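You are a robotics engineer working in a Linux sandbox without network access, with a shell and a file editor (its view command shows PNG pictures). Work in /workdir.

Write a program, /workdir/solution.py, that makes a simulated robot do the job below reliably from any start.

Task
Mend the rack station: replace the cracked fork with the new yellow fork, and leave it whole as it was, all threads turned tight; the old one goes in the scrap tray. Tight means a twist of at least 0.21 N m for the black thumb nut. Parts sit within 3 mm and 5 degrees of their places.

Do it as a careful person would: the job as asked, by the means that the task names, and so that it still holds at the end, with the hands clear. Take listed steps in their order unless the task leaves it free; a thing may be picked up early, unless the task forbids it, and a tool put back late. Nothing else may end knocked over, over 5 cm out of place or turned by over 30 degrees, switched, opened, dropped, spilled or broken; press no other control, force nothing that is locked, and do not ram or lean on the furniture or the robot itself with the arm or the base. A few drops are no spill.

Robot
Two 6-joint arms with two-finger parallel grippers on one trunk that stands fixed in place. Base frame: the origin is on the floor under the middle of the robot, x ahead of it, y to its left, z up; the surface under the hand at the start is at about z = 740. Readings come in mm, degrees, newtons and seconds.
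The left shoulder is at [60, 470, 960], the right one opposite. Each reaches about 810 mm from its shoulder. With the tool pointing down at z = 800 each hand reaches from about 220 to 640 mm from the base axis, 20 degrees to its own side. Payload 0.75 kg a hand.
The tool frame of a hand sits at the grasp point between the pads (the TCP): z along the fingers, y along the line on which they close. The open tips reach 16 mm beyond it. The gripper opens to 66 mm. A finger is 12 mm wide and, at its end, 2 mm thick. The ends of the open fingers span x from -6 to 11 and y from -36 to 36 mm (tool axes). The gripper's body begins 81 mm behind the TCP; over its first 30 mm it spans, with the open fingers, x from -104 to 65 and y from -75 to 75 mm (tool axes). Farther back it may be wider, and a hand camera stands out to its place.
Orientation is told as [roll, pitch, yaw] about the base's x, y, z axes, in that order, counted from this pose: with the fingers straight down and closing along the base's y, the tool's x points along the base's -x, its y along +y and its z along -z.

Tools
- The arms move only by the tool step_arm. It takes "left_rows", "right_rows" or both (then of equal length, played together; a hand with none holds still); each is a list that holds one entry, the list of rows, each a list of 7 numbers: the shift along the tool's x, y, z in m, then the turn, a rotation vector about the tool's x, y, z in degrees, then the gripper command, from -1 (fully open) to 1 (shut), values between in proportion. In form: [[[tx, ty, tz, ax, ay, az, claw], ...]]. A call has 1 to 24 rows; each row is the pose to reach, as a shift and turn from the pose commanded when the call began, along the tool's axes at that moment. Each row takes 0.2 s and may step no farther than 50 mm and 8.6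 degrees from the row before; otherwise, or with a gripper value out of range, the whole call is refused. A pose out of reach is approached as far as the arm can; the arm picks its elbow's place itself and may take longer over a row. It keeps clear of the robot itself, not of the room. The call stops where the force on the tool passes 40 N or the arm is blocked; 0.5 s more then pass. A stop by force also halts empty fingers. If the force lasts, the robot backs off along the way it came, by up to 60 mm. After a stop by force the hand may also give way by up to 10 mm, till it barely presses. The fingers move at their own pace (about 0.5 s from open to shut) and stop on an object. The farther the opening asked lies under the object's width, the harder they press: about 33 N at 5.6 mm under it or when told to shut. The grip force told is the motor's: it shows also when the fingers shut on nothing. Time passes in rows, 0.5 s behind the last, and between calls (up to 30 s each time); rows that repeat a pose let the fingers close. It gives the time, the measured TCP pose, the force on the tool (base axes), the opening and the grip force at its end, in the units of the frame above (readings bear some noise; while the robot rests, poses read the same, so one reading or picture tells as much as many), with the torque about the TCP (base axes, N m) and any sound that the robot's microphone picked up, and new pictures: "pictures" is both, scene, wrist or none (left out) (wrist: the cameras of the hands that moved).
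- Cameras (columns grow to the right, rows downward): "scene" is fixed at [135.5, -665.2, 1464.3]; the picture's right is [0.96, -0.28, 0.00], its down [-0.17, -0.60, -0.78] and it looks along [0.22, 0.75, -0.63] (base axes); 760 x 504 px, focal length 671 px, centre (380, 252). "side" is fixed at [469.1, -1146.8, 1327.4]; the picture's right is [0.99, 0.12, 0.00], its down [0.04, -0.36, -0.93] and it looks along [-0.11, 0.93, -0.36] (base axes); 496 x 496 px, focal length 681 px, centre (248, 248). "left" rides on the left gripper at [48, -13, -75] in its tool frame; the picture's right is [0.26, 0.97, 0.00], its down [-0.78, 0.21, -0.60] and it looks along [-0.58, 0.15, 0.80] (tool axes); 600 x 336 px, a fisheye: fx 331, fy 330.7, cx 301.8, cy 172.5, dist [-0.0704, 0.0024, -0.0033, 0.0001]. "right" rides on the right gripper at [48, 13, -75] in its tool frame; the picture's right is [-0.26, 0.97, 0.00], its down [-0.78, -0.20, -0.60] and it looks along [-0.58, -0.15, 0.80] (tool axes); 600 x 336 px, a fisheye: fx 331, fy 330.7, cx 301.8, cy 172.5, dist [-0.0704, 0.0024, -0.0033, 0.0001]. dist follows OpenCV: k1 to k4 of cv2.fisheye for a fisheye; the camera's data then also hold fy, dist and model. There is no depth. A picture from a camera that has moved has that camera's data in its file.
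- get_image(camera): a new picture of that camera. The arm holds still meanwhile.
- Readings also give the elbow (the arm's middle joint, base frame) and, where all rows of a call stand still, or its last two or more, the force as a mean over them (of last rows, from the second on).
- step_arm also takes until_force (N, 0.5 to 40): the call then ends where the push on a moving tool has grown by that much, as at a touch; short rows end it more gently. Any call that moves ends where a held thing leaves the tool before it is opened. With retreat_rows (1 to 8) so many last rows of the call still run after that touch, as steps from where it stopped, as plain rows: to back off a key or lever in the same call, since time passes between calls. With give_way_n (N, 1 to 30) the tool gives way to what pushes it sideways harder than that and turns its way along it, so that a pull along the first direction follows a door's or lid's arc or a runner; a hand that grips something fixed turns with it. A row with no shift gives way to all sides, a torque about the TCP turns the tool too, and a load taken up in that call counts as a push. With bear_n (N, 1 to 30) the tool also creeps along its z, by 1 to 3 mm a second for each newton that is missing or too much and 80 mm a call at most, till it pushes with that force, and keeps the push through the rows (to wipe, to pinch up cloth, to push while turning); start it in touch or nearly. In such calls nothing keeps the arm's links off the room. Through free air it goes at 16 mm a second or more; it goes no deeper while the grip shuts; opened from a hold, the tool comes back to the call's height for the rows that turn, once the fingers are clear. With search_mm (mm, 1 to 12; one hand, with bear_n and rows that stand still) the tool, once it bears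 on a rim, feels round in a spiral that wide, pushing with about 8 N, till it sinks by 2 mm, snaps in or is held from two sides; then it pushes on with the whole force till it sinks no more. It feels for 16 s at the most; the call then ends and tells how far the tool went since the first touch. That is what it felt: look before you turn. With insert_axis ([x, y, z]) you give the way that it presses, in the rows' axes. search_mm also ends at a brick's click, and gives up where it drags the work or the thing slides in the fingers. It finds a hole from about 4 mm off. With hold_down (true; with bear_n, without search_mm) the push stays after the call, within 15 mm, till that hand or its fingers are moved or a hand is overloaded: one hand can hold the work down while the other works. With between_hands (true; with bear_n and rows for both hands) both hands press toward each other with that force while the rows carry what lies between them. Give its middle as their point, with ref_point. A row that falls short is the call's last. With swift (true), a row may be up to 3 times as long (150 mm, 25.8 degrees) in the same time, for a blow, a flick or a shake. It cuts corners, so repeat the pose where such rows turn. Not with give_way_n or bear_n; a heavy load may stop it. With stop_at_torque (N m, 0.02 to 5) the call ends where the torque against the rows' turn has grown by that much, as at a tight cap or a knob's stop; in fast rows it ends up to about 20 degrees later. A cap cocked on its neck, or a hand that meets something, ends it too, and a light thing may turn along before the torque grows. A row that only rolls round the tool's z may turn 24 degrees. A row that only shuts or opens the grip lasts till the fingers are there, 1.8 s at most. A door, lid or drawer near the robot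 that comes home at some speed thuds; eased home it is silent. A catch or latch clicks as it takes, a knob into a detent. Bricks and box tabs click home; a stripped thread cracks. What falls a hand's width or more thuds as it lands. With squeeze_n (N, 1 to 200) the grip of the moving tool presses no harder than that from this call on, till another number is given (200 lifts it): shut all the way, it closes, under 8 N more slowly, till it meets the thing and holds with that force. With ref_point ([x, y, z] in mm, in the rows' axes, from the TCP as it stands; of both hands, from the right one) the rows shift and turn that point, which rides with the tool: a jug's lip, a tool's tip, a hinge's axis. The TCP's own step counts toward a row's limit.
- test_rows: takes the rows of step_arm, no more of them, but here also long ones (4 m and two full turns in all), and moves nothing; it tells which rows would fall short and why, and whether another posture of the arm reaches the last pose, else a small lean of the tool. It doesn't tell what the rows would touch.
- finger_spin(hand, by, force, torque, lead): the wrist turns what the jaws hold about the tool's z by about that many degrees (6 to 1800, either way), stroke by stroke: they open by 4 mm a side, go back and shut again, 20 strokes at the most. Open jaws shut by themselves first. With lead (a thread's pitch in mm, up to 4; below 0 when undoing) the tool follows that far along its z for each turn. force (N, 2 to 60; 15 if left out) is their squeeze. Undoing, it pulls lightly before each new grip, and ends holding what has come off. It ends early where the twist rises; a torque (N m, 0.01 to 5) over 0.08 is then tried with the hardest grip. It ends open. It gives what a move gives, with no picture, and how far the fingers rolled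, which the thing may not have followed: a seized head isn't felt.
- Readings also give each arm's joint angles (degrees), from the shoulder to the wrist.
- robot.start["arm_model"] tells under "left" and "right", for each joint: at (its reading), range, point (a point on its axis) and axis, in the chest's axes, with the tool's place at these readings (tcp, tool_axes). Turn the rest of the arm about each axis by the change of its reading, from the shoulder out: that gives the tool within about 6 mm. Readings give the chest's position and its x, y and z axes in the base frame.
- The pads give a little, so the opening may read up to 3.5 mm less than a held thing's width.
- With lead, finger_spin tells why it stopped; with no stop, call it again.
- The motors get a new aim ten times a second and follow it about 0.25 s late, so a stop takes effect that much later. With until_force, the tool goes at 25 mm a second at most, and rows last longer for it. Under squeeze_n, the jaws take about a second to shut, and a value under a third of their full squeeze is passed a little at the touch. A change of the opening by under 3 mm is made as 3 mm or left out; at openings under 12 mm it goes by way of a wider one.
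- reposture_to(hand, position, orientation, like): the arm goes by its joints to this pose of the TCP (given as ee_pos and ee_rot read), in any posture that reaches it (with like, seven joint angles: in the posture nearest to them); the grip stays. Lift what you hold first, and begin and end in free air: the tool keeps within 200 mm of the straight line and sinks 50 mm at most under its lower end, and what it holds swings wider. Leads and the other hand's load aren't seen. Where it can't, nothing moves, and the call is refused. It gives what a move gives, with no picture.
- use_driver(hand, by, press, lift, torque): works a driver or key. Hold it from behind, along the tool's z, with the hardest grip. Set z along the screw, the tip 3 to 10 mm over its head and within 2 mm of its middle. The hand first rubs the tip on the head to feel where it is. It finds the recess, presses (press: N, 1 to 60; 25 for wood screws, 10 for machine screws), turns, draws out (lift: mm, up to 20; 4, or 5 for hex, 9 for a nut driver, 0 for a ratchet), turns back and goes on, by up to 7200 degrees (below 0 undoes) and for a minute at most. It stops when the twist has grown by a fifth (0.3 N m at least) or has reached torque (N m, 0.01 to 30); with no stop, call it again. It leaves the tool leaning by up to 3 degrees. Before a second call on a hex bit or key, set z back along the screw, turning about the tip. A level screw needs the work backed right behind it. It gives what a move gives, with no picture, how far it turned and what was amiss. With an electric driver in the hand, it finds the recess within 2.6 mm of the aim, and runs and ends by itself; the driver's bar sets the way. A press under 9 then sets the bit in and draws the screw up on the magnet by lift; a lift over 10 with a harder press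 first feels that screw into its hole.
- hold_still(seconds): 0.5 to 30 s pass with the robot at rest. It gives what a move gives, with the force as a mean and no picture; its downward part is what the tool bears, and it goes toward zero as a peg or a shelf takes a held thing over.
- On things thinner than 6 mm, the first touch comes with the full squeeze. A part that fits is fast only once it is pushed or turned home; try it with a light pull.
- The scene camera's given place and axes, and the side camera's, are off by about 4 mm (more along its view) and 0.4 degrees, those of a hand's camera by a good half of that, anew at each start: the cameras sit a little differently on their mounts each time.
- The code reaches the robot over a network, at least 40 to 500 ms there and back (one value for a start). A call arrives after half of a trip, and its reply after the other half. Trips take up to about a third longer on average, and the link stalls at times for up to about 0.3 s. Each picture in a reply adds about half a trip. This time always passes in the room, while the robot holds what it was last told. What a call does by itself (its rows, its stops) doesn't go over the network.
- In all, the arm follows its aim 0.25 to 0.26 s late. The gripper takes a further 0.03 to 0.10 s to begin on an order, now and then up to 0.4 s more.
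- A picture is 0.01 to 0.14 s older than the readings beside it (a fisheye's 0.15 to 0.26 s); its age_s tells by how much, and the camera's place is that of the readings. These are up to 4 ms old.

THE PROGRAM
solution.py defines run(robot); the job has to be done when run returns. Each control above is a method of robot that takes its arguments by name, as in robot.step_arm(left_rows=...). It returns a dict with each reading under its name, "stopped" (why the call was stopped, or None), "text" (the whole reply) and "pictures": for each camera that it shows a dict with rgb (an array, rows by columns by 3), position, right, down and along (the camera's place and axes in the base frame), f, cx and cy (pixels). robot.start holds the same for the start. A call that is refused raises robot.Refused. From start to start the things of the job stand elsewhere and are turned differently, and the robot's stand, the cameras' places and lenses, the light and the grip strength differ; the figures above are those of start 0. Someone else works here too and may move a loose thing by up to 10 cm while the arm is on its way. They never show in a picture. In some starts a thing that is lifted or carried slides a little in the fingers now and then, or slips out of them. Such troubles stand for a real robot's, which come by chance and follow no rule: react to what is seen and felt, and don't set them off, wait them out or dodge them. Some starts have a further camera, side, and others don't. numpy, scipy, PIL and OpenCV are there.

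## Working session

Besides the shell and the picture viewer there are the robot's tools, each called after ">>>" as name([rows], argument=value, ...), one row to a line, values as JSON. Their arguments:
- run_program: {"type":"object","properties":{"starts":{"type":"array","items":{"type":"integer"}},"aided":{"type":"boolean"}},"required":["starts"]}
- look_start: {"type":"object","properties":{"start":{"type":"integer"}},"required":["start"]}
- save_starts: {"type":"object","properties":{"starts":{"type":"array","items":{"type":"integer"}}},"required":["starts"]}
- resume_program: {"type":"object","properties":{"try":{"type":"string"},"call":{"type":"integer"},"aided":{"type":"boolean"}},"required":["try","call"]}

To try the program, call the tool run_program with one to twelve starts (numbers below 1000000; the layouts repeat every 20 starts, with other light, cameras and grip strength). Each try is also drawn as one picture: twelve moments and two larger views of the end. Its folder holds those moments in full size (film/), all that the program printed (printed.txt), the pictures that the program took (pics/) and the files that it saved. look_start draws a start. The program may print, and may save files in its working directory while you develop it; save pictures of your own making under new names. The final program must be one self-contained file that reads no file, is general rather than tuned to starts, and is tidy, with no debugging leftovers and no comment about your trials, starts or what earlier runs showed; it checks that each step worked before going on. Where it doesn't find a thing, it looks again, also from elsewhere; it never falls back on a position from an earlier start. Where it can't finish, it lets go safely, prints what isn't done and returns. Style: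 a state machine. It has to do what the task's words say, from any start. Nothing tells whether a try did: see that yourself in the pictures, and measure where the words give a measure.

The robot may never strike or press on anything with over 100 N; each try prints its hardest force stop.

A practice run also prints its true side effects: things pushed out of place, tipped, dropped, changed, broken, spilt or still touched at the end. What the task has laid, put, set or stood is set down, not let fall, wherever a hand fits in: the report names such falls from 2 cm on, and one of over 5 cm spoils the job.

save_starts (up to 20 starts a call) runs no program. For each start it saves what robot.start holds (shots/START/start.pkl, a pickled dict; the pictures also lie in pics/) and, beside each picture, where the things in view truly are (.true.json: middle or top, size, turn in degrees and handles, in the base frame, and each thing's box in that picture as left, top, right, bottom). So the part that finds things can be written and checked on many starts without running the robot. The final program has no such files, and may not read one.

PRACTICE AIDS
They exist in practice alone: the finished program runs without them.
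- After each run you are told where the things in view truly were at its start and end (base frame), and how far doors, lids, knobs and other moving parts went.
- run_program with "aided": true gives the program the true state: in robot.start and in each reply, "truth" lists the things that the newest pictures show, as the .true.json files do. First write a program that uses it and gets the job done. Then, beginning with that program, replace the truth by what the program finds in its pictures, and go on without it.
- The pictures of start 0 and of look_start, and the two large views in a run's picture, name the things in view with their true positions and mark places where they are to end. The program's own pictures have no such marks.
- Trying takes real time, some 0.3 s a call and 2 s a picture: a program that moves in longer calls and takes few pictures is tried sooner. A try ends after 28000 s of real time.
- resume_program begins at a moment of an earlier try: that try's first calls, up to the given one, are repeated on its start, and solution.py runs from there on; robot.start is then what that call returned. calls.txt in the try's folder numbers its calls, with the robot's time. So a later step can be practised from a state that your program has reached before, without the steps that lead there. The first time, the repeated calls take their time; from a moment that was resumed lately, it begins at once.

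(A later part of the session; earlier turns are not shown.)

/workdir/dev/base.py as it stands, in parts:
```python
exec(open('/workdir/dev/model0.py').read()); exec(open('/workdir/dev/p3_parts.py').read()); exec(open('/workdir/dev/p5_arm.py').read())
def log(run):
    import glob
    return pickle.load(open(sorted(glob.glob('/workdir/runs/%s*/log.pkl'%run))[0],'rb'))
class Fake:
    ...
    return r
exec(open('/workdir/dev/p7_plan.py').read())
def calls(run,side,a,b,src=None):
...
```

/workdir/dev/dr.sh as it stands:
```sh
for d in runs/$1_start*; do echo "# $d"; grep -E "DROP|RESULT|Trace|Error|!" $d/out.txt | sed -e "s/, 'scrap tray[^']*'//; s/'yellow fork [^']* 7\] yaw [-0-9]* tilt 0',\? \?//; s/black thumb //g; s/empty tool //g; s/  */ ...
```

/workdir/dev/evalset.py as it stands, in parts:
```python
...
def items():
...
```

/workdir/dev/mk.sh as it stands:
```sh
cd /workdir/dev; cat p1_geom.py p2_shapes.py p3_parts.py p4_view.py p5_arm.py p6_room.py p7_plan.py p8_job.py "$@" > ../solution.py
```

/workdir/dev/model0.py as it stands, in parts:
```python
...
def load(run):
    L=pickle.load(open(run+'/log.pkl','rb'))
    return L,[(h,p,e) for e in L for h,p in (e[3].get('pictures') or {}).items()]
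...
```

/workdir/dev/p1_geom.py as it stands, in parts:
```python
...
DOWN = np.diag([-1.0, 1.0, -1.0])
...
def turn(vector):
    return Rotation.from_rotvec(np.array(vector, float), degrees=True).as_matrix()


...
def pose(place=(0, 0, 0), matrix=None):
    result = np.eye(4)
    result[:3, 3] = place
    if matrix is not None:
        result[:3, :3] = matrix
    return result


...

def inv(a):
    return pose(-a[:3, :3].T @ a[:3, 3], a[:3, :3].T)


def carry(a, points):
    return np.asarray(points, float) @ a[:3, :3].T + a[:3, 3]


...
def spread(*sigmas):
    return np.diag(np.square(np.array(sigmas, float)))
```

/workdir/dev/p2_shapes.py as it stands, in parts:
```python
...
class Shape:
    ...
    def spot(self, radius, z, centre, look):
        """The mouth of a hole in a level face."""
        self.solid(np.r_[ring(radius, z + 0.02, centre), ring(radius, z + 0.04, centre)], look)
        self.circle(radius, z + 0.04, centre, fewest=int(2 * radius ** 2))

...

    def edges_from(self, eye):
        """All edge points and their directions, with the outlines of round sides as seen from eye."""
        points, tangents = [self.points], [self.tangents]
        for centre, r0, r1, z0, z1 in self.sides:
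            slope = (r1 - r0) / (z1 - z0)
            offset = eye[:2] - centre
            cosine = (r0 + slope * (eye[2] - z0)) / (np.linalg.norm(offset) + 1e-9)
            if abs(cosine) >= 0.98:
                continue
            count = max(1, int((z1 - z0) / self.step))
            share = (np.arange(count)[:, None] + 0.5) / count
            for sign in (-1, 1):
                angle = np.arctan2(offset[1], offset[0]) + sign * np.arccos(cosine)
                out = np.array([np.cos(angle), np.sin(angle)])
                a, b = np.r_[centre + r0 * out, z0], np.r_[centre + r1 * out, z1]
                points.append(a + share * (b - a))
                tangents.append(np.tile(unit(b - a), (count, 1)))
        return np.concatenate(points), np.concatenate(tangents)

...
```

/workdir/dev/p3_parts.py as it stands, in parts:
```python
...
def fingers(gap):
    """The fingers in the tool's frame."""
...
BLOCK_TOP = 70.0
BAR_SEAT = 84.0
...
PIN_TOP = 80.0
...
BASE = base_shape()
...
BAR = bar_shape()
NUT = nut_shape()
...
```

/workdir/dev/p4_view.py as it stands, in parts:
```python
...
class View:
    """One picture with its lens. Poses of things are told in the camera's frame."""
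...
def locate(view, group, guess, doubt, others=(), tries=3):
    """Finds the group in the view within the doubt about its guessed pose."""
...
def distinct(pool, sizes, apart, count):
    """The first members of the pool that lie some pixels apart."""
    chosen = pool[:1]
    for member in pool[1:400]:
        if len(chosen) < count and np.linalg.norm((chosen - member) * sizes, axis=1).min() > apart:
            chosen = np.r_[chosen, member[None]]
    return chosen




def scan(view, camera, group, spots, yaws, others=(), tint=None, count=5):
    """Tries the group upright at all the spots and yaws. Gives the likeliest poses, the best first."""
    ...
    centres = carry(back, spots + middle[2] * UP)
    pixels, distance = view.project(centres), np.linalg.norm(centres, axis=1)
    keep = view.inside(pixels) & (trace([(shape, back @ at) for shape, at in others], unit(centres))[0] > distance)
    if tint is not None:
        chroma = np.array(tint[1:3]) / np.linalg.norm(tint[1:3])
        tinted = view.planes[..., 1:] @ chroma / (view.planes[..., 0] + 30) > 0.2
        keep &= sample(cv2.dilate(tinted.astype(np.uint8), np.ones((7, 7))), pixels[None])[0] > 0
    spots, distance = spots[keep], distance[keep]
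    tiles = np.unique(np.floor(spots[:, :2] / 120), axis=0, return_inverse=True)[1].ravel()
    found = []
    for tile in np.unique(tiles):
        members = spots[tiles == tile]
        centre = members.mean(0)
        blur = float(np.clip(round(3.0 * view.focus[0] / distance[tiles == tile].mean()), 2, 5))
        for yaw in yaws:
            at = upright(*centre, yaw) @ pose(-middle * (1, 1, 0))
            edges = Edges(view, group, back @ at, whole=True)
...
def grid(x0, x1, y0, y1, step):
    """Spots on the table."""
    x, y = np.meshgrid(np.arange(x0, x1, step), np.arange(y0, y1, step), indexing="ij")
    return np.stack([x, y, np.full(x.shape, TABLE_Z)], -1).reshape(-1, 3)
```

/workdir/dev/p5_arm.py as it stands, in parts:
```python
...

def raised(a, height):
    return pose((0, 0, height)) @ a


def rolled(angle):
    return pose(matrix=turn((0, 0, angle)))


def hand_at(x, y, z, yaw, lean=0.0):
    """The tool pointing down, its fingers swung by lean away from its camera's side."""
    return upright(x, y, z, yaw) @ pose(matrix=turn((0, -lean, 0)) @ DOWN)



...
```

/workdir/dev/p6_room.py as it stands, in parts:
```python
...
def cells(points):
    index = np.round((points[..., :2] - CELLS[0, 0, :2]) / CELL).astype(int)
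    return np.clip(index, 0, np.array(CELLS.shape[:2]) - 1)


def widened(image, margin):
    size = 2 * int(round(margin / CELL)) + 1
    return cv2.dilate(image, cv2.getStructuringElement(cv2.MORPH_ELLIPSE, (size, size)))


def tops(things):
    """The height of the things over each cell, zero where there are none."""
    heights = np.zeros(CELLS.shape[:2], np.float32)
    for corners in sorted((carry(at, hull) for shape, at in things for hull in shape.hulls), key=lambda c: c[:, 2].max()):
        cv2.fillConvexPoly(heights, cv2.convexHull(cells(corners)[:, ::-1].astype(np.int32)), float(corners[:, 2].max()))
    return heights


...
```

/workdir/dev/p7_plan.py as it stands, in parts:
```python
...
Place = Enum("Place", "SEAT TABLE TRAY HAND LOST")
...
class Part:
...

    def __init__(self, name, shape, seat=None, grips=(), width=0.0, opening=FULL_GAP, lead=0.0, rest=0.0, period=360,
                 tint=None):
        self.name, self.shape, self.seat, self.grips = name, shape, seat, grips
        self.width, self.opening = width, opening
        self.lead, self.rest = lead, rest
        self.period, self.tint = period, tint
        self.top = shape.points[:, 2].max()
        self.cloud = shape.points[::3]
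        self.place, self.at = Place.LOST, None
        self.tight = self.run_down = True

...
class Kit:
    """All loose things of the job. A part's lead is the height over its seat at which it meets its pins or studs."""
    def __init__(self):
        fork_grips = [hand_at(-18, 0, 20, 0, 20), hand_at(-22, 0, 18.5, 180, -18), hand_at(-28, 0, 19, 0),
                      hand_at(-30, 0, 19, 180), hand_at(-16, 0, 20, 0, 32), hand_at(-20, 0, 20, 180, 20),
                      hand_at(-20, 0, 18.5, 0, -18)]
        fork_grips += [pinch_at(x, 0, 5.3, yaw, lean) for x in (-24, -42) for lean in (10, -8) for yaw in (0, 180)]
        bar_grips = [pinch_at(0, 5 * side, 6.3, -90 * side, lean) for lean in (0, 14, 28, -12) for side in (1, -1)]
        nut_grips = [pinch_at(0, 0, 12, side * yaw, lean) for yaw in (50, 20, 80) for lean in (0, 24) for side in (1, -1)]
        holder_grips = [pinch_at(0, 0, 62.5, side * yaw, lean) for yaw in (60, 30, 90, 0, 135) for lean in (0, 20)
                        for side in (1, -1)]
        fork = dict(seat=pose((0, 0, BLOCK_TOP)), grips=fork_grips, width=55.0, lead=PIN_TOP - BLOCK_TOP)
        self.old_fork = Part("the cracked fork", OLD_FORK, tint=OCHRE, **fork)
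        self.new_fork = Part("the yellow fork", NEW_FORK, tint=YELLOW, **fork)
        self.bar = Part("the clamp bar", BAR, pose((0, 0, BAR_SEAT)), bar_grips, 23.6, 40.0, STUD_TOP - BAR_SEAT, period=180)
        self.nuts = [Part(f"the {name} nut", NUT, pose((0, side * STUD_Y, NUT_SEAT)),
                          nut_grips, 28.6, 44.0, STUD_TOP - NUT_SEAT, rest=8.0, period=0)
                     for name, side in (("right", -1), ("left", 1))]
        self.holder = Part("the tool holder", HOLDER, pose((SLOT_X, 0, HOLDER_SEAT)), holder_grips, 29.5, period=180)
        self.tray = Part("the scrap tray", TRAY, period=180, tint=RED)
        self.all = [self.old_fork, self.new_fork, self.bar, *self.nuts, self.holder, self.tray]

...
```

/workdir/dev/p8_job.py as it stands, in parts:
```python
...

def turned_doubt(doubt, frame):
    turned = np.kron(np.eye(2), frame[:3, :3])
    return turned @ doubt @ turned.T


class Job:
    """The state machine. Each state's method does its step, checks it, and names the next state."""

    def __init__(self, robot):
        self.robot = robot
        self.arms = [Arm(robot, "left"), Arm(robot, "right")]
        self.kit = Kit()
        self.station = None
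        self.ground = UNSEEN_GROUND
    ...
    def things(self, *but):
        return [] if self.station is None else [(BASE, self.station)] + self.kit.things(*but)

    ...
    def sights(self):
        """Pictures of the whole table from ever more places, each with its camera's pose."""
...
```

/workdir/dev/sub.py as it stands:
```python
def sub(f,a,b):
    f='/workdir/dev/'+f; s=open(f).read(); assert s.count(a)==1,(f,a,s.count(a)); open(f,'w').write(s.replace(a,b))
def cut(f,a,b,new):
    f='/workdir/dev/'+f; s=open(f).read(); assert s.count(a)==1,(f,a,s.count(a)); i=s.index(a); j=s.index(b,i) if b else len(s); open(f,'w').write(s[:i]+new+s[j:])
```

>>> run_program(starts=[44,45,46,47,48,49,50,51], aided=true)

```text
start 44: the program ran to its end; ended at 570 s after 241 calls; force stops 0; side effects: none; picture: runs/039_start44/film.png
truly, at the start (base frame, mm): yellow fork middle [355.0, 196.0, 747.0], turned 100.0 degrees; clamp bar middle [405.0, -10.0, 830.0], turned -90.0 degrees; empty tool holder middle [345.0, -10.0, 831.0], turned -90.0 degrees; black thumb nut middle [405.0, 38.0, 845.0], turned -90.0 degrees; black thumb nut middle [405.0, -58.0, 845.0], turned -90.0 degrees; cracked fork middle [375.0, -10.0, 817.0], turned -90.0 degrees; fork scrap top [390.0, -210.0, 744.0], turned -90.0 degrees; scrap tray middle [390.0, -210.0, 752.0], turned -90.0 degrees; rack station leaflet middle [587.0, -10.0, 873.0], turned -90.0 degrees; flange disc middle [305.0, -380.0, 744.0], turned -90.0 degrees; long sanding strip middle [410.0, -380.0, 763.0], turned 0.0 degrees
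truly, at the end (base frame, mm): yellow fork middle [355.0, 196.0, 747.0], turned 100.0 degrees; clamp bar middle [324.0, 25.0, 746.0], turned -116.0 degrees; empty tool holder middle [194.0, -208.0, 761.0], turned -14.0 degrees; black thumb nut middle [424.0, 102.0, 749.0], turned -35.0 degrees; black thumb nut middle [383.0, -118.0, 749.0], turned -95.0 degrees; cracked fork middle [296.0, 1.0, 757.0], turned -96.0 degrees; fork scrap top [390.0, -210.0, 744.0], turned -90.0 degrees; rack station leaflet middle [587.0, -10.0, 873.0], turned -90.0 degrees; flange disc middle [305.0, -380.0, 744.0], turned -90.0 degrees; long sanding strip middle [410.0, -380.0, 763.0], turned 0.0 degrees; flange disc middle [305.0, -470.0, 744.0], turned -90.0 degrees; scrap tray middle [390.0, -210.0, 752.0], turned -90.0 degrees; long sanding strip middle [410.0, -418.0, 763.0], turned 0.0 degrees; long sanding strip middle [410.0, -456.0, 763.0], turned 0.0 degrees; long sanding strip middle [410.0, -494.0, 763.0], turned 0.0 degrees; slotted hub middle [295.0, -560.0, 758.0], turned -90.0 degrees

start 45: the program ran to its end; ended at 469 s after 241 calls; force stops 0; side effects: none; picture: runs/039_start45/film.png
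truly, at the start (base frame, mm): yellow fork middle [348.0, 30.0, 747.0], turned -92.0 degrees; clamp bar middle [455.0, -60.0, 830.0], turned -90.0 degrees; empty tool holder middle [395.0, -60.0, 831.0], turned -90.0 degrees; black thumb nut middle [455.0, -12.0, 845.0], turned -90.0 degrees; black thumb nut middle [455.0, -108.0, 845.0], turned -90.0 degrees; cracked fork middle [425.0, -60.0, 817.0], turned -90.0 degrees; fork scrap top [440.0, -260.0, 744.0], turned -90.0 degrees; rack station leaflet middle [637.0, -60.0, 873.0], turned -90.0 degrees; scrap tray middle [440.0, -260.0, 752.0], turned -90.0 degrees; flange disc middle [355.0, -430.0, 744.0], turned -90.0 degrees; long sanding strip middle [460.0, -430.0, 763.0], turned 0.0 degrees
truly, at the end (base frame, mm): yellow fork middle [348.0, 30.0, 747.0], turned -92.0 degrees; clamp bar middle [528.0, 20.0, 752.0], turned -89.0 degrees; empty tool holder middle [274.0, -345.0, 802.0], turned -89.0 degrees; black thumb nut middle [360.0, -86.0, 749.0], turned 34.0 degrees; black thumb nut middle [407.0, -131.0, 749.0], turned -44.0 degrees; cracked fork middle [360.0, -51.0, 758.0], turned -85.0 degrees; fork scrap top [440.0, -260.0, 744.0], turned -90.0 degrees; rack station leaflet middle [642.0, -61.0, 873.0], turned -90.0 degrees; flange disc middle [355.0, -430.0, 744.0], turned -90.0 degrees; scrap tray middle [440.0, -260.0, 752.0], turned -90.0 degrees; flange disc middle [355.0, -520.0, 744.0], turned -90.0 degrees; long sanding strip middle [460.0, -430.0, 763.0], turned 0.0 degrees; long sanding strip middle [460.0, -468.0, 763.0], turned 0.0 degrees; long sanding strip middle [460.0, -506.0, 763.0], turned 0.0 degrees; slotted hub middle [345.0, -610.0, 758.0], turned -90.0 degrees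; long sanding strip middle [460.0, -544.0, 763.0], turned 0.0 degrees

start 46: the program ran to its end; ended at 467 s after 193 calls; force stops 0; side effects: none; picture: runs/039_start46/film.png
truly, at the start (base frame, mm): yellow fork middle [417.0, 292.0, 747.0], turned -12.0 degrees; clamp bar middle [455.0, 90.0, 830.0], turned -90.0 degrees; empty tool holder middle [395.0, 90.0, 831.0], turned -90.0 degrees; black thumb nut middle [455.0, 138.0, 845.0], turned -90.0 degrees; black thumb nut middle [455.0, 42.0, 845.0], turned -90.0 degrees; cracked fork middle [425.0, 90.0, 817.0], turned -90.0 degrees; fork scrap top [440.0, -110.0, 744.0], turned -90.0 degrees; scrap tray middle [440.0, -110.0, 752.0], turned -90.0 degrees; flange disc middle [355.0, -280.0, 744.0], turned -90.0 degrees; long sanding strip middle [460.0, -280.0, 763.0], turned 0.0 degrees; long sanding strip middle [460.0, -318.0, 763.0], turned 0.0 degrees; rack station leaflet middle [637.0, 90.0, 873.0], turned -90.0 degrees; long sanding strip middle [460.0, -356.0, 763.0], turned 0.0 degrees; flange disc middle [355.0, -370.0, 744.0], turned -90.0 degrees; long strip rack middle [460.0, -375.0, 747.0], turned -90.0 degrees; long sanding strip middle [460.0, -394.0, 763.0], turned 0.0 degrees
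truly, at the end (base frame, mm): yellow fork middle [417.0, 292.0, 747.0], turned -12.0 degrees; clamp bar middle [455.0, 90.0, 830.0], turned -91.0 degrees; empty tool holder middle [326.0, 102.0, 802.0], turned -89.0 degrees; black thumb nut middle [157.0, 115.0, 55.0], turned -48.0 degrees; black thumb nut middle [385.0, 92.0, 749.0], turned -30.0 degrees; cracked fork middle [425.0, 90.0, 817.0], turned -90.0 degrees; fork scrap top [440.0, -110.0, 744.0], turned -90.0 degrees; rack station leaflet middle [637.0, 90.0, 873.0], turned -90.0 degrees; scrap tray middle [440.0, -110.0, 752.0], turned -90.0 degrees; flange disc middle [355.0, -280.0, 744.0], turned -90.0 degrees; flange disc middle [355.0, -370.0, 744.0], turned -90.0 degrees; slotted hub middle [345.0, -460.0, 758.0], turned -90.0 degrees; long sanding strip middle [460.0, -318.0, 763.0], turned 0.0 degrees; long sanding strip middle [460.0, -356.0, 763.0], turned 0.0 degrees; long sanding strip middle [460.0, -280.0, 763.0], turned 0.0 degrees; long sanding strip middle [460.0, -394.0, 763.0], turned 0.0 degrees

start 47: the program ran to its end; ended at 98 s after 52 calls; force stops 0; side effects: none; picture: runs/039_start47/film.png
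truly, at the start (base frame, mm): yellow fork middle [398.0, 127.0, 747.0], turned -159.0 degrees; clamp bar middle [455.0, -60.0, 830.0], turned -90.0 degrees; empty tool holder middle [395.0, -60.0, 831.0], turned -90.0 degrees; black thumb nut middle [455.0, -12.0, 845.0], turned -90.0 degrees; black thumb nut middle [455.0, -108.0, 845.0], turned -90.0 degrees; cracked fork middle [425.0, -60.0, 817.0], turned -90.0 degrees; fork scrap top [351.0, -102.0, 744.0], turned -177.0 degrees; scrap tray middle [351.0, -102.0, 752.0], turned -177.0 degrees; rack station leaflet middle [606.0, -107.0, 873.0], turned -89.0 degrees; long sanding strip middle [460.0, -430.0, 763.0], turned 0.0 degrees; flange disc middle [355.0, -430.0, 744.0], turned -90.0 degrees; long sanding strip middle [460.0, -468.0, 763.0], turned 0.0 degrees; long sanding strip middle [460.0, -506.0, 763.0], turned 0.0 degrees; flange disc middle [355.0, -520.0, 744.0], turned -90.0 degrees; long strip rack middle [460.0, -525.0, 747.0], turned -90.0 degrees; long sanding strip middle [460.0, -544.0, 763.0], turned 0.0 degrees
truly, at the end (base frame, mm): yellow fork middle [398.0, 127.0, 747.0], turned -159.0 degrees; clamp bar middle [455.0, -60.0, 830.0], turned -90.0 degrees; empty tool holder middle [306.0, -180.0, 772.0], turned -64.0 degrees; black thumb nut middle [455.0, -12.0, 845.0], turned -90.0 degrees; black thumb nut middle [455.0, -108.0, 845.0], turned -90.0 degrees; cracked fork middle [425.0, -60.0, 817.0], turned -90.0 degrees; fork scrap top [340.0, -116.0, 744.0], turned -178.0 degrees; scrap tray middle [340.0, -116.0, 752.0], turned -178.0 degrees; rack station leaflet middle [606.0, -107.0, 873.0], turned -89.0 degrees; flange disc middle [355.0, -430.0, 744.0], turned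 -90.0 degrees; long sanding strip middle [460.0, -430.0, 763.0], turned 0.0 degrees; flange disc middle [355.0, -520.0, 744.0], turned -90.0 degrees; long sanding strip middle [460.0, -468.0, 763.0], turned 0.0 degrees; long sanding strip middle [460.0, -506.0, 763.0], turned 0.0 degrees; slotted hub middle [345.0, -610.0, 758.0], turned -90.0 degrees; long sanding strip middle [460.0, -544.0, 763.0], turned 0.0 degrees

start 48: the program ran to its end; ended at 488 s after 241 calls; force stops 0; side effects: none; picture: runs/039_start48/film.png
truly, at the start (base frame, mm): yellow fork middle [399.0, 42.0, 747.0], turned -124.0 degrees; clamp bar middle [405.0, -110.0, 830.0], turned -90.0 degrees; empty tool holder middle [345.0, -110.0, 831.0], turned -90.0 degrees; black thumb nut middle [405.0, -62.0, 845.0], turned -90.0 degrees; black thumb nut middle [405.0, -158.0, 845.0], turned -90.0 degrees; cracked fork middle [375.0, -110.0, 817.0], turned -90.0 degrees; fork scrap top [390.0, -310.0, 744.0], turned -90.0 degrees; scrap tray middle [390.0, -310.0, 752.0], turned -90.0 degrees; long sanding strip middle [410.0, -480.0, 763.0], turned 0.0 degrees; flange disc middle [305.0, -480.0, 744.0], turned -90.0 degrees; rack station leaflet middle [587.0, -110.0, 873.0], turned -90.0 degrees; long sanding strip middle [410.0, -518.0, 763.0], turned 0.0 degrees; long sanding strip middle [410.0, -556.0, 763.0], turned 0.0 degrees; flange disc middle [305.0, -570.0, 744.0], turned -90.0 degrees
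truly, at the end (base frame, mm): yellow fork middle [399.0, 42.0, 747.0], turned -124.0 degrees; clamp bar middle [326.0, -118.0, 746.0], turned -60.0 degrees; empty tool holder middle [197.0, -294.0, 760.0], turned -13.0 degrees; black thumb nut middle [259.0, -127.0, 749.0], turned -151.0 degrees; black thumb nut middle [343.0, -199.0, 749.0], turned -46.0 degrees; cracked fork middle [313.0, -112.0, 758.0], turned -62.0 degrees; fork scrap top [390.0, -310.0, 744.0], turned -90.0 degrees; scrap tray middle [390.0, -310.0, 752.0], turned -90.0 degrees; rack station leaflet middle [587.0, -110.0, 873.0], turned -90.0 degrees; flange disc middle [305.0, -480.0, 744.0], turned -90.0 degrees; long sanding strip middle [410.0, -480.0, 763.0], turned 0.0 degrees; long sanding strip middle [410.0, -518.0, 763.0], turned 0.0 degrees; long sanding strip middle [410.0, -556.0, 763.0], turned 0.0 degrees; flange disc middle [305.0, -570.0, 744.0], turned -90.0 degrees; long strip rack middle [410.0, -575.0, 747.0], turned -90.0 degrees; long sanding strip middle [410.0, -594.0, 763.0], turned 0.0 degrees

start 49: the program ran to its end; ended at 652 s after 288 calls; force stops 0; side effects: fork cracked was dropped, not set down; picture: runs/039_start49/film.png
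truly, at the start (base frame, mm): yellow fork middle [360.0, 143.0, 747.0], turned -91.0 degrees; clamp bar middle [405.0, -10.0, 830.0], turned -90.0 degrees; empty tool holder middle [345.0, -10.0, 831.0], turned -90.0 degrees; black thumb nut middle [405.0, 38.0, 845.0], turned -90.0 degrees; black thumb nut middle [405.0, -58.0, 845.0], turned -90.0 degrees; cracked fork middle [375.0, -10.0, 817.0], turned -90.0 degrees; fork scrap top [390.0, -210.0, 744.0], turned -90.0 degrees; scrap tray middle [390.0, -210.0, 752.0], turned -90.0 degrees; rack station leaflet middle [587.0, -10.0, 873.0], turned -90.0 degrees; long sanding strip middle [410.0, -380.0, 763.0], turned 0.0 degrees; flange disc middle [305.0, -380.0, 744.0], turned -90.0 degrees; long sanding strip middle [410.0, -418.0, 763.0], turned 0.0 degrees; long sanding strip middle [410.0, -456.0, 763.0], turned 0.0 degrees; flange disc middle [305.0, -470.0, 744.0], turned -90.0 degrees
truly, at the end (base frame, mm): yellow fork middle [359.0, 141.0, 747.0], turned -88.0 degrees; clamp bar middle [273.0, 136.0, 746.0], turned 127.0 degrees; empty tool holder middle [278.0, -21.0, 802.0], turned -92.0 degrees; black thumb nut middle [407.0, 81.0, 754.0], turned 49.0 degrees; black thumb nut middle [335.0, -105.0, 749.0], turned -164.0 degrees; cracked fork middle [332.0, -5.0, 778.0], turned -85.0 degrees; fork scrap top [390.0, -210.0, 744.0], turned -90.0 degrees; flange disc middle [305.0, -380.0, 744.0], turned -90.0 degrees; scrap tray middle [390.0, -210.0, 752.0], turned -90.0 degrees; rack station leaflet middle [587.0, -10.0, 873.0], turned -90.0 degrees; flange disc middle [305.0, -470.0, 744.0], turned -90.0 degrees; long sanding strip middle [410.0, -380.0, 763.0], turned 0.0 degrees;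 long sanding strip middle [410.0, -418.0, 763.0], turned 0.0 degrees; long sanding strip middle [410.0, -456.0, 763.0], turned 0.0 degrees; slotted hub middle [295.0, -560.0, 758.0], turned -90.0 degrees; long sanding strip middle [410.0, -494.0, 763.0], turned 0.0 degrees

start 50: the program ran to its end; ended at 464 s after 202 calls; force stops 0; side effects: none; picture: runs/039_start50/film.png
truly, at the start (base frame, mm): yellow fork middle [400.0, 101.0, 747.0], turned 113.0 degrees; clamp bar middle [455.0, -60.0, 830.0], turned -90.0 degrees; empty tool holder middle [395.0, -60.0, 831.0], turned -90.0 degrees; black thumb nut middle [455.0, -12.0, 845.0], turned -90.0 degrees; black thumb nut middle [455.0, -108.0, 845.0], turned -90.0 degrees; cracked fork middle [425.0, -60.0, 817.0], turned -90.0 degrees; fork scrap top [440.0, -260.0, 744.0], turned -90.0 degrees; rack station leaflet middle [637.0, -60.0, 873.0], turned -90.0 degrees; scrap tray middle [440.0, -260.0, 752.0], turned -90.0 degrees; flange disc middle [355.0, -430.0, 744.0], turned -90.0 degrees; long sanding strip middle [460.0, -430.0, 763.0], turned 0.0 degrees
truly, at the end (base frame, mm): yellow fork middle [400.0, 101.0, 747.0], turned 113.0 degrees; clamp bar middle [455.0, -60.0, 830.0], turned -90.0 degrees; empty tool holder middle [257.0, -172.0, 761.0], turned -13.0 degrees; black thumb nut middle [453.0, -14.0, 856.0], turned 43.0 degrees; black thumb nut middle [394.0, -136.0, 749.0], turned -45.0 degrees; cracked fork middle [425.0, -60.0, 817.0], turned -90.0 degrees; fork scrap top [440.0, -260.0, 744.0], turned -90.0 degrees; rack station leaflet middle [637.0, -60.0, 873.0], turned -90.0 degrees; flange disc middle [355.0, -430.0, 744.0], turned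 -90.0 degrees; scrap tray middle [440.0, -260.0, 752.0], turned -90.0 degrees; flange disc middle [355.0, -520.0, 744.0], turned -90.0 degrees; long sanding strip middle [460.0, -430.0, 763.0], turned 0.0 degrees; long sanding strip middle [460.0, -468.0, 763.0], turned 0.0 degrees; long sanding strip middle [460.0, -506.0, 763.0], turned 0.0 degrees; slotted hub middle [345.0, -610.0, 758.0], turned -90.0 degrees; long sanding strip middle [460.0, -544.0, 763.0], turned 0.0 degrees

start 51: the program ran to its end; ended at 552 s after 277 calls; force stops 0; side effects: fork cracked was dropped, not set down; picture: runs/039_start51/film.png
truly, at the start (base frame, mm): yellow fork middle [416.0, 124.0, 747.0], turned 19.0 degrees; clamp bar middle [405.0, -60.0, 830.0], turned -90.0 degrees; empty tool holder middle [345.0, -60.0, 831.0], turned -90.0 degrees; black thumb nut middle [405.0, -12.0, 845.0], turned -90.0 degrees; black thumb nut middle [405.0, -108.0, 845.0], turned -90.0 degrees; cracked fork middle [375.0, -60.0, 817.0], turned -90.0 degrees; fork scrap top [390.0, -260.0, 744.0], turned -90.0 degrees; scrap tray middle [390.0, -260.0, 752.0], turned -90.0 degrees; rack station leaflet middle [587.0, -60.0, 873.0], turned -90.0 degrees; long sanding strip middle [410.0, -430.0, 763.0], turned 0.0 degrees; flange disc middle [305.0, -430.0, 744.0], turned -90.0 degrees
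truly, at the end (base frame, mm): yellow fork middle [416.0, 124.0, 747.0], turned 19.0 degrees; clamp bar middle [346.0, -9.0, 762.0], turned -121.0 degrees; empty tool holder middle [271.0, -91.0, 802.0], turned -91.0 degrees; black thumb nut middle [354.0, 8.0, 751.0], turned -7.0 degrees; black thumb nut middle [361.0, -183.0, 749.0], turned -32.0 degrees; cracked fork middle [394.0, -188.0, 790.0], turned -94.0 degrees; fork scrap top [390.0, -261.0, 744.0], turned -90.0 degrees; scrap tray middle [390.0, -261.0, 752.0], turned -90.0 degrees; rack station leaflet middle [587.0, -60.0, 873.0], turned -90.0 degrees; long sanding strip middle [410.0, -430.0, 763.0], turned 0.0 degrees; flange disc middle [305.0, -430.0, 744.0], turned -90.0 degrees; long sanding strip middle [410.0, -468.0, 763.0], turned 0.0 degrees; long sanding strip middle [410.0, -506.0, 763.0], turned 0.0 degrees; flange disc middle [305.0, -520.0, 744.0], turned -90.0 degrees; long strip rack middle [410.0, -525.0, 747.0], turned -90.0 degrees; long sanding strip middle [410.0, -544.0, 763.0], turned 0.0 degrees
```

```bash
cd /workdir && sh dev/dr.sh 039
```

```text
# runs/039_start44
29 DROP the tool holder at [-138 -104 24]
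39 -> ['holder [-211 -198 21] yaw -14 tilt 90']
100 DROP the right nut at [-76 -81 49]
110 -> ['holder [-211 -198 21] yaw -14 tilt 90', 'nut [ -22 -108 9] yaw -95 tilt 180']
181 DROP the left nut at [ 18 116 37]
193 -> ['holder [-211 -198 21] yaw -14 tilt 90', 'nut [ 19 112 9] yaw -35 tilt 0', 'nut [ -22 -108 9] yaw -95 tilt 180']
222 DROP the clamp bar at [-64 69 98]
234 -> ['clamp bar [-81 35 6] yaw -116 tilt 0', 'holder [-211 -198 21] yaw -14 tilt 90', 'nut [ -22 -108 9] yaw -95 tilt 180', 'cracked fork [-109 11 17] yaw -96 tilt 170']
# runs/039_start45
24 DROP the tool holder at [-81 0 27]
101 DROP the right nut at [-51 -76 78]
111 -> ['nut [-48 -71 9] yaw -44 tilt 0']
183 DROP the left nut at [-60 -33 95]
195 -> ['nut [-54 -25 89] yaw 41 tilt 0']
220 DROP the clamp bar at [ 3 47 129]
229 -> ['clamp bar [73 80 12] yaw -89 tilt 90', 'nut [-95 -26 9] yaw 34 tilt 0', 'cracked fork [-95 9 18] yaw -85 tilt 24']
# runs/039_start46
29 DROP the tool holder at [-131 29 19]
40 -> ['holder [-129 12 62] yaw -89 tilt 0']
100 DROP the right nut at [-64 80 68]
112 -> ['nut [-70 2 9] yaw -30 tilt 0']
181 DROP the left nut at [-26 61 120]
193 -> ['nut [-298 25 -685] yaw -48 tilt 180']
# runs/039_start47
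34 DROP the tool holder at [-104 -56 92]
45 -> ['holder [-149 -120 32] yaw -64 tilt 80']
# runs/039_start48
28 DROP the tool holder at [-153 -112 20]
39 -> ['holder [-208 -184 20] yaw -13 tilt 107']
101 DROP the right nut at [-53 -73 91]
111 -> ['holder [-208 -184 20] yaw -13 tilt 107', 'nut [-53 -75 9] yaw -49 tilt 0']
184 DROP the left nut at [-91 -26 95]
195 -> ['holder [-208 -184 20] yaw -13 tilt 107', 'nut [-84 -6 13] yaw -44 tilt 41']
226 DROP the clamp bar at [-20 -5 118]
235 -> ['clamp bar [-79 -8 6] yaw -60 tilt 180', 'holder [-208 -184 20] yaw -13 tilt 107', 'nut [-146 -17 9] yaw -151 tilt 180', 'nut [-62 -89 9] yaw -46 tilt 0', 'cracked fork [-92 -2 18] yaw -62 tilt 170']
# runs/039_start49
31 DROP the tool holder at [-125 -29 15]
41 -> ['holder [-127 -11 62] yaw -92 tilt 0']
112 DROP the right nut at [-69 -94 51]
122 -> ['nut [-70 -95 9] yaw -164 tilt 0']
188 DROP the left nut at [ -6 111 50]
200 -> ['nut [-3 91 14] yaw 41 tilt 160']
233 DROP the clamp bar at [-12 110 80]
244 -> ['clamp bar [-132 146 6] yaw 127 tilt 0', 'nut [ 2 91 14] yaw 49 tilt 160']
265 DROP the cracked fork at [ -2 -17 116]
275 -> ['nut [ 2 91 14] yaw 49 tilt 160', 'cracked fork [-73 5 38] yaw -85 tilt 136']
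# runs/039_start50
30 DROP the tool holder at [-127 -19 16]
41 -> ['holder [-198 -112 21] yaw -13 tilt 104']
107 DROP the right nut at [-65 -81 56]
118 -> ['holder [-198 -112 21] yaw -13 tilt 104', 'nut [-61 -76 9] yaw -45 tilt 0']
186 DROP the left nut at [ -7 37 128]
195 -> ['holder [-198 -112 21] yaw -13 tilt 104', 'nut [ -2 46 116] yaw 43 tilt 24']
# runs/039_start51
30 DROP the tool holder at [-129 -52 21]
40 -> ['holder [-134 -31 62] yaw -91 tilt 0']
104 DROP the right nut at [ -45 -129 49]
116 -> ['nut [ -44 -123 9] yaw -32 tilt 0']
195 DROP the left nut at [-47 75 97]
207 -> ['nut [-50 85 9] yaw -19 tilt 0']
231 DROP the clamp bar at [-38 103 104]
242 -> ['clamp bar [-59 51 22] yaw -121 tilt 15', 'nut [-51 68 11] yaw -7 tilt 15']
261 DROP the cracked fork at [ 11 -85 123]
272 -> ['clamp bar [-59 51 22] yaw -121 tilt 15', 'nut [-51 68 11] yaw -7 tilt 15', 'cracked fork [ -11 -128 50] yaw -94 tilt 90']
```

```bash
cd /workdir
cat > dev/samp.py <<'E'
exec(open('/workdir/dev/base.py').read()); exec(open('/workdir/dev/p8_job.py').read())
import glob,time
TN={'the cracked fork':'cracked fork','the yellow fork':'yellow fork','the clamp bar':'clamp bar','the right nut':'black thumb nut','the left nut':'black thumb nut','the tool holder':'empty tool holder','the scrap tray':'scrap tray'}
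def build():
    out=[]
    for f in sorted(glob.glob('/workdir/runs/03[789]*/samples.pkl')+glob.glob('/workdir/runs/04*/samples.pkl')):
        run=f.split('/')[-2]; L=log(run); J=Job(Fake(L[0][2]))
        for s in pickle.load(open(f,'rb')):
            vs=[]
            for kind,n,cam,_ in s['views']:
                (h,p),=L[n][2]['pictures'].items(); gap=[e[2][h+'_finger_gap'] for e in L[:n+1] if h+'_finger_gap' in e[2]]
                vs.append((kind,n,cam,p,None if h=='scene' else (J.arms[h=='right'].mount,gap[-1])))
            s['views']=vs; s['run']=run; s['ground']=s['ground'].astype(np.float16); out.append(s)
    pickle.dump(out,open('/workdir/dev/samples.pkl','wb'))
def samples(): return pickle.load(open('/workdir/dev/samples.pkl','rb'))
def setup(s):
    J=Job.__new__(Job); J.kit=Kit(); J.station=s['station']; J.ground=s['ground'].astype(np.float32); J.move=None
    for p,(n,pl,at) in zip(J.kit.all,s['known']): p.place,p.at=Place[pl],at
    V={}
    for kind,n,cam,p,m in s['views']:
        v=View(p); v.n=n
        if m: v.blockers=[(sh,inv(m[0])@pl) for sh,pl in fingers(m[1])]
        V.setdefault(kind,[]).append((v,cam))
    return J,[p for p in J.kit.all if p.name==s['part']][0],V
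def true_mid(s,t=None): return carry(s['station']@inv(s['S0']),(t or s['truth'])['centre'])
def tip_of(at): return float(np.degrees(np.arccos(np.clip(at[2,2],-1,1))))
if __name__=='__main__':
    build()
    for i,s in enumerate(samples()): print(i,s['run'],s['part'],carry(inv(s['S0']),s['truth']['centre']).astype(int),int(s['truth']['tilt']),[v[1] for v in s['views'] if v[0]=='near'])
E
python dev/samp.py
```

```text
0 037_start41 the tool holder [-225 -135   21] 90 [42, 46]
1 037_start41 the left nut [-2 93 13] 163 [171, 174]
2 038_start42 the tool holder [-137   45   62] 0 [48, 50]
3 038_start42 the right nut [-37 -96  13] 166 [120, 123]
4 038_start42 the left nut [ 16 115   9] 0 [192, 194]
5 038_start42 the clamp bar [-130   75   12] 90 [234, 236]
6 038_start43 the right nut [-52 -73   9] 0 [107, 112]
7 038_start43 the left nut [  0  48 113] 0 [193, 197]
8 038_start43 the clamp bar [ 0  0 90] 0 [220, 224]
9 038_start43 the cracked fork [ 75 -71  32] 150 [262, 267]
10 038_start43 the yellow fork [-135   61    7] 0 [300, 302]
11 039_start44 the tool holder [-211 -198   21] 90 [41]
12 039_start44 the right nut [ -22 -108    9] 180 [117, 125]
13 039_start44 the left nut [ 19 112   9] 0 [197, 203]
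14 039_start44 the clamp bar [-81  35   6] 0 [237, 241]
15 039_start45 the right nut [-48 -71   9] 0 [114, 120]
16 039_start45 the left nut [-54 -25  89] 0 [197, 199]
17 039_start45 the clamp bar [73 80 12] 90 [234, 241]
18 039_start46 the tool holder [-129   12   62] 0 [43, 47]
19 039_start46 the right nut [-70   2   9] 0 [119, 129]
20 039_start47 the tool holder [-149 -120   32] 80 [48, 52]
21 039_start48 the tool holder [-208 -184   20] 107 [42, 46]
22 039_start48 the right nut [-53 -75   9] 0 [118, 125]
23 039_start48 the left nut [-84  -6  13] 41 [197, 206]
24 039_start48 the clamp bar [-79  -8   6] 180 [237, 241]
25 039_start49 the tool holder [-127  -11   62] 0 [43, 46]
26 039_start49 the right nut [-70 -95   9] 0 [124, 126]
27 039_start49 the left nut [-3 91 14] 160 [209, 217]
28 039_start49 the clamp bar [-132  146    6] 0 [248, 250]
29 039_start49 the cracked fork [-73   5  38] 136 [281, 288]
30 039_start50 the tool holder [-198 -112   21] 104 [44, 47]
31 039_start50 the right nut [-61 -76   9] 0 [120, 126]
32 039_start50 the left nut [ -2  46 116] 24 [198, 202]
33 039_start51 the tool holder [-134  -31   62] 0 [43, 47]
34 039_start51 the right nut [ -44 -123    9] 0 [123, 135]
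35 039_start51 the left nut [-50  85   9] 0 [209, 211]
36 039_start51 the clamp bar [-59  51  22] 15 [244, 246]
37 039_start51 the cracked fork [ -11 -128   50] 90 [274, 277]
```

```bash
cd /workdir && cat > dev/t.py <<'E'
exec(open('/workdir/dev/sub.py').read())
sub('p2_shapes.py','''    def edges_from(self, eye):''','''    def lying(self, tip):
        """The pose in which it rests over the origin, tipped about its y."""
        at = tipped(tip) @ pose(-self.middle)
        return raised(at, -carry(at, np.concatenate(self.hulls))[:, 2].min())

    def edges_from(self, eye):''')
cut('p5_arm.py','def raised(a, height):','def hand_at(','')
sub('p1_geom.py','''def inv(a):''','''def raised(a, height):
    return pose((0, 0, height)) @ a


def rolled(angle):
    return pose(matrix=turn((0, 0, angle)))


def tipped(angle):
    return pose(matrix=turn((0, angle, 0)))


def inv(a):''')
sub('p5_arm.py','''@ pose(matrix=turn((0, -lean, 0)) @ DOWN)

''','''@ tipped(-lean) @ pose(matrix=DOWN)
''')
sub('p4_view.py','''    return chosen




def scan''','''    return chosen


def scan''')
sub('p4_view.py','np.floor(spots[:, :2] / 120)','np.floor(spots / (120, 120, 40))')
sub('p7_plan.py','''period=360,
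                 tint=None):''','''period=360,
                 tint=None, lies=(0,)):''')
sub('p7_plan.py','''        self.period, self.tint = period, tint
''','''        self.period, self.tint, self.lies = period, tint, lies
''')
sub('p7_plan.py','lead=PIN_TOP - BLOCK_TOP)','lead=PIN_TOP - BLOCK_TOP,\n                    lies=(0, 180, 90, 35, -35, 140, -140))')
sub('p7_plan.py','STUD_TOP - BAR_SEAT, period=180)','STUD_TOP - BAR_SEAT, period=180, lies=(0, 90))')
sub('p7_plan.py','rest=8.0, period=0)','rest=8.0, period=0, lies=(0, 180, 42, 90))')
sub('p7_plan.py','29.5, period=180)','29.5, period=180, lies=(0, 90))')
E
python dev/t.py
cat > dev/p75_find.py <<'E'
# --------------------------------------------------------------------------
# The search for a part that has fallen or been moved
# --------------------------------------------------------------------------

FLAT = spread(3, 3, 0.5, 0.5, 0.5, 5)
LOOSE = spread(4, 4, 4, 10, 10, 6)
SIGHT_DOUBT = spread(1.2, 1.2, 1.2, 0.5, 0.5, 0.5)


def turned_doubt(doubt, frame):
    turned = np.kron(np.eye(2), frame[:3, :3])
    return turned @ doubt @ turned.T


class Finder:
    """Fits one part, however it lies, to sights: pictures with their cameras' poses."""

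    def __init__(self, part, kit, station):
        self.part, self.kit, self.station = part, kit, station
        self.others = [(BASE, station)] + kit.things(part)
        self.heights = widened(tops(self.others), 4)

    def judge(self, at, sights, doubt):
        """Draws the part from this pose on to the edges in each sight in turn. Gives the mean score and the pose."""
        centring = pose(self.part.shape.middle)
        group, at = [(self.part.shape, inv(centring))], at @ centring
        found = expected = 0
        for view, camera in sights:
            back = inv(camera)
            fit = locate(view, group, back @ at, turned_doubt(doubt + SIGHT_DOUBT, back),
                         [(shape, back @ place) for shape, place in self.others], tries=1)
            at, doubt = camera @ fit.at, turned_doubt(fit.doubt, camera)
            found, expected = found + fit.score * fit.count, expected + fit.count
        return found / (expected + 12 * len(sights)), at @ inv(centring)

    def guesses(self, view, camera, spots, count):
        """Likely poses on the table at these spots, or on what stands there."""
        index = cells(spots)
        heights = self.heights[index[:, 0], index[:, 1]]
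        spots = np.r_[spots, np.c_[spots[:, :2], heights][heights > 0]]
        for tip in self.part.lies:
            lie = self.part.shape.lying(tip)
            yaws = range(0, 360 if tip % 180 and self.part.shape is not BAR else self.part.period or 1, self.part.yaw_step)
            for at in scan(view, camera, [(self.part.shape, lie)], spots, yaws, self.others, self.part.tint, count):
                yield at @ lie

    def identify(self, spot, sights):
        """The best score and pose around a spot."""
        x, y = spot[:2]
        spots = grid(x - 30, x + 31, y - 30, y + 31, 3)
        ranked = []
        for k, (view, camera) in enumerate(sights):
            order = sights[k:] + sights[:k]
            ranked += [(*self.judge(at, order, FLAT), order, at) for at in self.guesses(view, camera, spots, 2)]
        ranked.sort(key=lambda entry: -entry[0])
        flat = ranked[:1]
        loose = sorted([(*self.judge(at, order + order, LOOSE), order, g) for _, at, order, g in ranked[:6]], key=lambda entry: -entry[0])
        loose = sorted([(self.judge(at, order, FLAT * 0)[0], at, order, g) for _, at, order, g in loose], key=lambda entry: -entry[0])
        return ranked, loose


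E
sed -i 's/p7_plan.py p8_job.py/p7_plan.py p75_find.py p8_job.py/' dev/mk.sh
sed -i "s#^exec(open('/workdir/dev/p7_plan.py').read())#exec(open('/workdir/dev/p7_plan.py').read()); exec(open('/workdir/dev/p75_find.py').read())#" dev/base.py
python - <<'E'
exec(open('/workdir/dev/sub.py').read())
cut('p8_job.py','def turned_doubt','class Job','')
sub('p7_plan.py','''        self.cloud = shape.points[::3]
''','''        self.cloud = shape.points[::3]
        self.yaw_step = 30 if shape is NUT else 12
''')
E
cat > dev/sev.py <<'E'
import sys; exec(open('/workdir/dev/samp.py').read())
from multiprocessing import Pool
S=samples()
def one(i):
    s=S[i]; J,p,V=setup(s); F=Finder(p,J.kit,J.station); t0=time.time(); m=true_mid(s)
    flat,loose=F.identify(m+np.random.default_rng(i).normal(0,6,3),V['near'])
    def d(e): return '%.2f tip %3.0f err %4.1f'%(e[0],tip_of(e[1]),np.linalg.norm(carry(e[1],p.shape.middle)-m))
    rival=[e for e in flat if abs(tip_of(e[1])-tip_of(flat[0][1]))>20]
    return '%2d %-7s true %3d | flat %s | rival %s | loose %s | %.0fs'%(i,p.name.split()[-1],s['truth']['tilt'],d(flat[0]) if flat else '-',d(rival[0]) if rival else '-',d(loose[0]) if loose else '-',time.time()-t0),[e[1] for e in flat[:1]+loose[:1]]
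if __name__=='__main__':
    cv2.setNumThreads(1); idx=[int(a) for a in sys.argv[1:]] or range(len(S)); R={}
    for i,(l,r) in zip(idx,Pool(2).imap(one,idx)): print(l,flush=True); R[i]=r
    pickle.dump(R,open('/workdir/dev/sev.pkl','wb'))
E
OMP_NUM_THREADS=1 python dev/sev.py
```

```text
0 037_start41 the tool holder [-225 -135   21] 90 [42, 46]
1 037_start41 the left nut [-2 93 13] 163 [171, 174]
2 038_start42 the tool holder [-137   45   62] 0 [48, 50]
3 038_start42 the right nut [-37 -96  13] 166 [120, 123]
4 038_start42 the left nut [ 16 115   9] 0 [192, 194]
5 038_start42 the clamp bar [-130   75   12] 90 [234, 236]
6 038_start43 the right nut [-52 -73   9] 0 [107, 112]
7 038_start43 the left nut [  0  48 113] 0 [193, 197]
8 038_start43 the clamp bar [ 0  0 90] 0 [220, 224]
9 038_start43 the cracked fork [ 75 -71  32] 150 [262, 267]
10 038_start43 the yellow fork [-135   61    7] 0 [300, 302]
11 039_start44 the tool holder [-211 -198   21] 90 [41]
12 039_start44 the right nut [ -22 -108    9] 180 [117, 125]
13 039_start44 the left nut [ 19 112   9] 0 [197, 203]
14 039_start44 the clamp bar [-81  35   6] 0 [237, 241]
15 039_start45 the right nut [-48 -71   9] 0 [114, 120]
16 039_start45 the left nut [-54 -25  89] 0 [197, 199]
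17 039_start45 the clamp bar [73 80 12] 90 [234, 241]
18 039_start46 the tool holder [-129   12   62] 0 [43, 47]
19 039_start46 the right nut [-70   2   9] 0 [119, 129]
20 039_start47 the tool holder [-149 -120   32] 80 [48, 52]
21 039_start48 the tool holder [-208 -184   20] 107 [42, 46]
22 039_start48 the right nut [-53 -75   9] 0 [118, 125]
23 039_start48 the left nut [-84  -6  13] 41 [197, 206]
24 039_start48 the clamp bar [-79  -8   6] 180 [237, 241]
25 039_start49 the tool holder [-127  -11   62] 0 [43, 46]
26 039_start49 the right nut [-70 -95   9] 0 [124, 126]
27 039_start49 the left nut [-3 91 14] 160 [209, 217]
28 039_start49 the clamp bar [-132  146    6] 0 [248, 250]
29 039_start49 the cracked fork [-73   5  38] 136 [281, 288]
30 039_start50 the tool holder [-198 -112   21] 104 [44, 47]
31 039_start50 the right nut [-61 -76   9] 0 [120, 126]
32 039_start50 the left nut [ -2  46 116] 24 [198, 202]
33 039_start51 the tool holder [-134  -31   62] 0 [43, 47]
34 039_start51 the right nut [ -44 -123    9] 0 [123, 135]
35 039_start51 the left nut [-50  85   9] 0 [209, 211]
36 039_start51 the clamp bar [-59  51  22] 15 [244, 246]
37 039_start51 the cracked fork [ -11 -128   50] 90 [274, 277]
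 0 holder  true  90 | flat 0.68 tip  89 err  2.3 | rival 0.17 tip   0 err 50.4 | loose 0.68 tip  90 err  1.4 | 7s
 1 nut     true 163 | flat 0.57 tip   0 err  5.4 | rival 0.54 tip 180 err  2.3 | loose 0.65 tip   8 err  6.1 | 4s
 2 holder  true   0 | flat 0.77 tip   0 err  1.3 | rival 0.12 tip  90 err 43.0 | loose 0.77 tip   0 err  1.2 | 6s
 3 nut     true 166 | flat 0.69 tip   0 err  5.5 | rival 0.67 tip 180 err  1.7 | loose 0.79 tip  12 err  6.8 | 4s
 4 nut     true   0 | flat 0.80 tip   0 err  0.6 | rival 0.76 tip 180 err  6.2 | loose 0.81 tip 179 err  7.1 | 4s
 5 bar     true  90 | flat 0.19 tip  90 err 23.6 | rival 0.19 tip   0 err  3.4 | loose 0.46 tip 106 err 11.2 | 6s
 6 nut     true   0 | flat 0.77 tip   0 err  1.0 | rival 0.68 tip  42 err  2.5 | loose 0.77 tip   1 err  0.7 | 4s
 7 nut     true   0 | flat 0.76 tip 180 err  6.7 | rival 0.65 tip   0 err  2.5 | loose 0.78 tip   1 err  0.4 | 5s
 8 bar     true   0 | flat 0.61 tip  90 err  9.7 | rival 0.48 tip   0 err  5.1 | loose 0.61 tip  90 err 10.1 | 6s
 9 fork    true 150 | flat 0.66 tip  34 err  2.0 | rival 0.17 tip   0 err 26.9 | loose 0.67 tip  33 err  1.7 | 14s
10 fork    true   0 | flat 0.60 tip   0 err  1.6 | rival 0.28 tip 178 err  2.4 | loose 0.60 tip   1 err  1.5 | 14s
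11 holder  true  90 | flat 0.31 tip  90 err 11.6 | rival 0.18 tip   0 err 53.3 | loose 0.47 tip  89 err  2.9 | 2s
12 nut     true 180 | flat 0.66 tip 180 err  1.5 | rival 0.61 tip   0 err  6.6 | loose 0.67 tip 179 err  1.5 | 4s
13 nut     true   0 | flat 0.78 tip   0 err  1.6 | rival 0.62 tip 180 err  5.7 | loose 0.78 tip   2 err  1.1 | 4s
14 bar     true   0 | flat 0.38 tip  90 err 96.0 | rival 0.38 tip   1 err  2.8 | loose 0.45 tip  97 err 97.3 | 6s
15 nut     true   0 | flat 0.74 tip   0 err  1.6 | rival 0.54 tip 180 err  5.0 | loose 0.74 tip   2 err  1.4 | 4s
16 nut     true   0 | flat 0.73 tip   0 err  0.7 | rival 0.52 tip 180 err  5.5 | loose 0.73 tip   1 err  0.6 | 5s
17 bar     true  90 | flat 0.73 tip  89 err  1.7 | rival 0.41 tip   1 err  8.3 | loose 0.74 tip  88 err  1.9 | 4s
18 holder  true   0 | flat 0.76 tip   0 err  0.9 | rival 0.21 tip  90 err 48.2 | loose 0.76 tip   0 err  1.0 | 5s
19 nut     true   0 | flat 0.69 tip   0 err  1.5 | rival 0.45 tip  90 err  2.7 | loose 0.68 tip   3 err  1.3 | 4s
20 holder  true  80 | flat 0.26 tip  90 err 18.9 | rival 0.16 tip   0 err 36.4 | loose 0.53 tip  80 err  1.5 | 6s
21 holder  true 107 | flat 0.23 tip  90 err 12.3 | rival 0.16 tip   0 err 60.9 | loose 0.47 tip 107 err  2.7 | 5s
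22 nut     true   0 | flat 0.82 tip   0 err  1.4 | rival 0.59 tip 180 err  6.8 | loose 0.81 tip   2 err  1.5 | 4s
23 nut     true  41 | flat 0.71 tip  42 err  1.1 | rival 0.57 tip  90 err  3.6 | loose 0.75 tip  40 err  1.1 | 4s
24 bar     true 180 | flat 0.33 tip   0 err 34.1 | rival 0.18 tip  90 err 89.6 | loose 0.42 tip  93 err 86.5 | 6s
25 holder  true   0 | flat 0.77 tip   0 err  1.8 | rival 0.22 tip  90 err 54.0 | loose 0.77 tip   0 err  1.8 | 6s
26 nut     true   0 | flat 0.82 tip   0 err  2.4 | rival 0.51 tip  90 err  7.9 | loose 0.81 tip   1 err  2.2 | 4s
27 nut     true 160 | flat 0.63 tip  42 err  6.1 | rival 0.62 tip  90 err  3.4 | loose 0.70 tip  50 err  7.7 | 4s
28 bar     true   0 | flat 0.81 tip   0 err  1.9 | rival 0.29 tip  90 err  5.4 | loose 0.81 tip   1 err  1.9 | 6s
29 fork    true 136 | flat 0.67 tip 137 err  2.0 | rival 0.36 tip  36 err 14.3 | loose 0.73 tip 136 err  1.7 | 14s
30 holder  true 104 | flat 0.34 tip  90 err  3.2 | rival 0.19 tip   0 err 56.4 | loose 0.62 tip 104 err  1.3 | 6s
31 nut     true   0 | flat 0.78 tip   0 err  1.6 | rival 0.60 tip 180 err  6.4 | loose 0.77 tip   2 err  1.2 | 4s
32 nut     true  24 | flat 0.53 tip 180 err  6.1 | rival 0.47 tip  42 err  3.6 | loose 0.80 tip  22 err  0.6 | 5s
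33 holder  true   0 | flat 0.75 tip   0 err  1.1 | rival 0.21 tip  90 err 52.0 | loose 0.75 tip   0 err  1.4 | 6s
34 nut     true   0 | flat 0.60 tip   0 err  1.7 | rival 0.43 tip  90 err  4.9 | loose 0.59 tip   3 err  1.7 | 4s
35 nut     true   0 | flat 0.77 tip   0 err  1.6 | rival 0.52 tip 180 err  5.2 | loose 0.77 tip   1 err  1.1 | 4s
36 bar     true  15 | flat 0.26 tip  90 err 80.3 | rival 0.26 tip   0 err 17.9 | loose 0.31 tip   8 err 20.8 | 6s
37 fork    true  90 | flat 0.23 tip 180 err 49.2 | rival 0.16 tip 140 err 50.0 | loose 0.27 tip 175 err 51.4 | 13s
```

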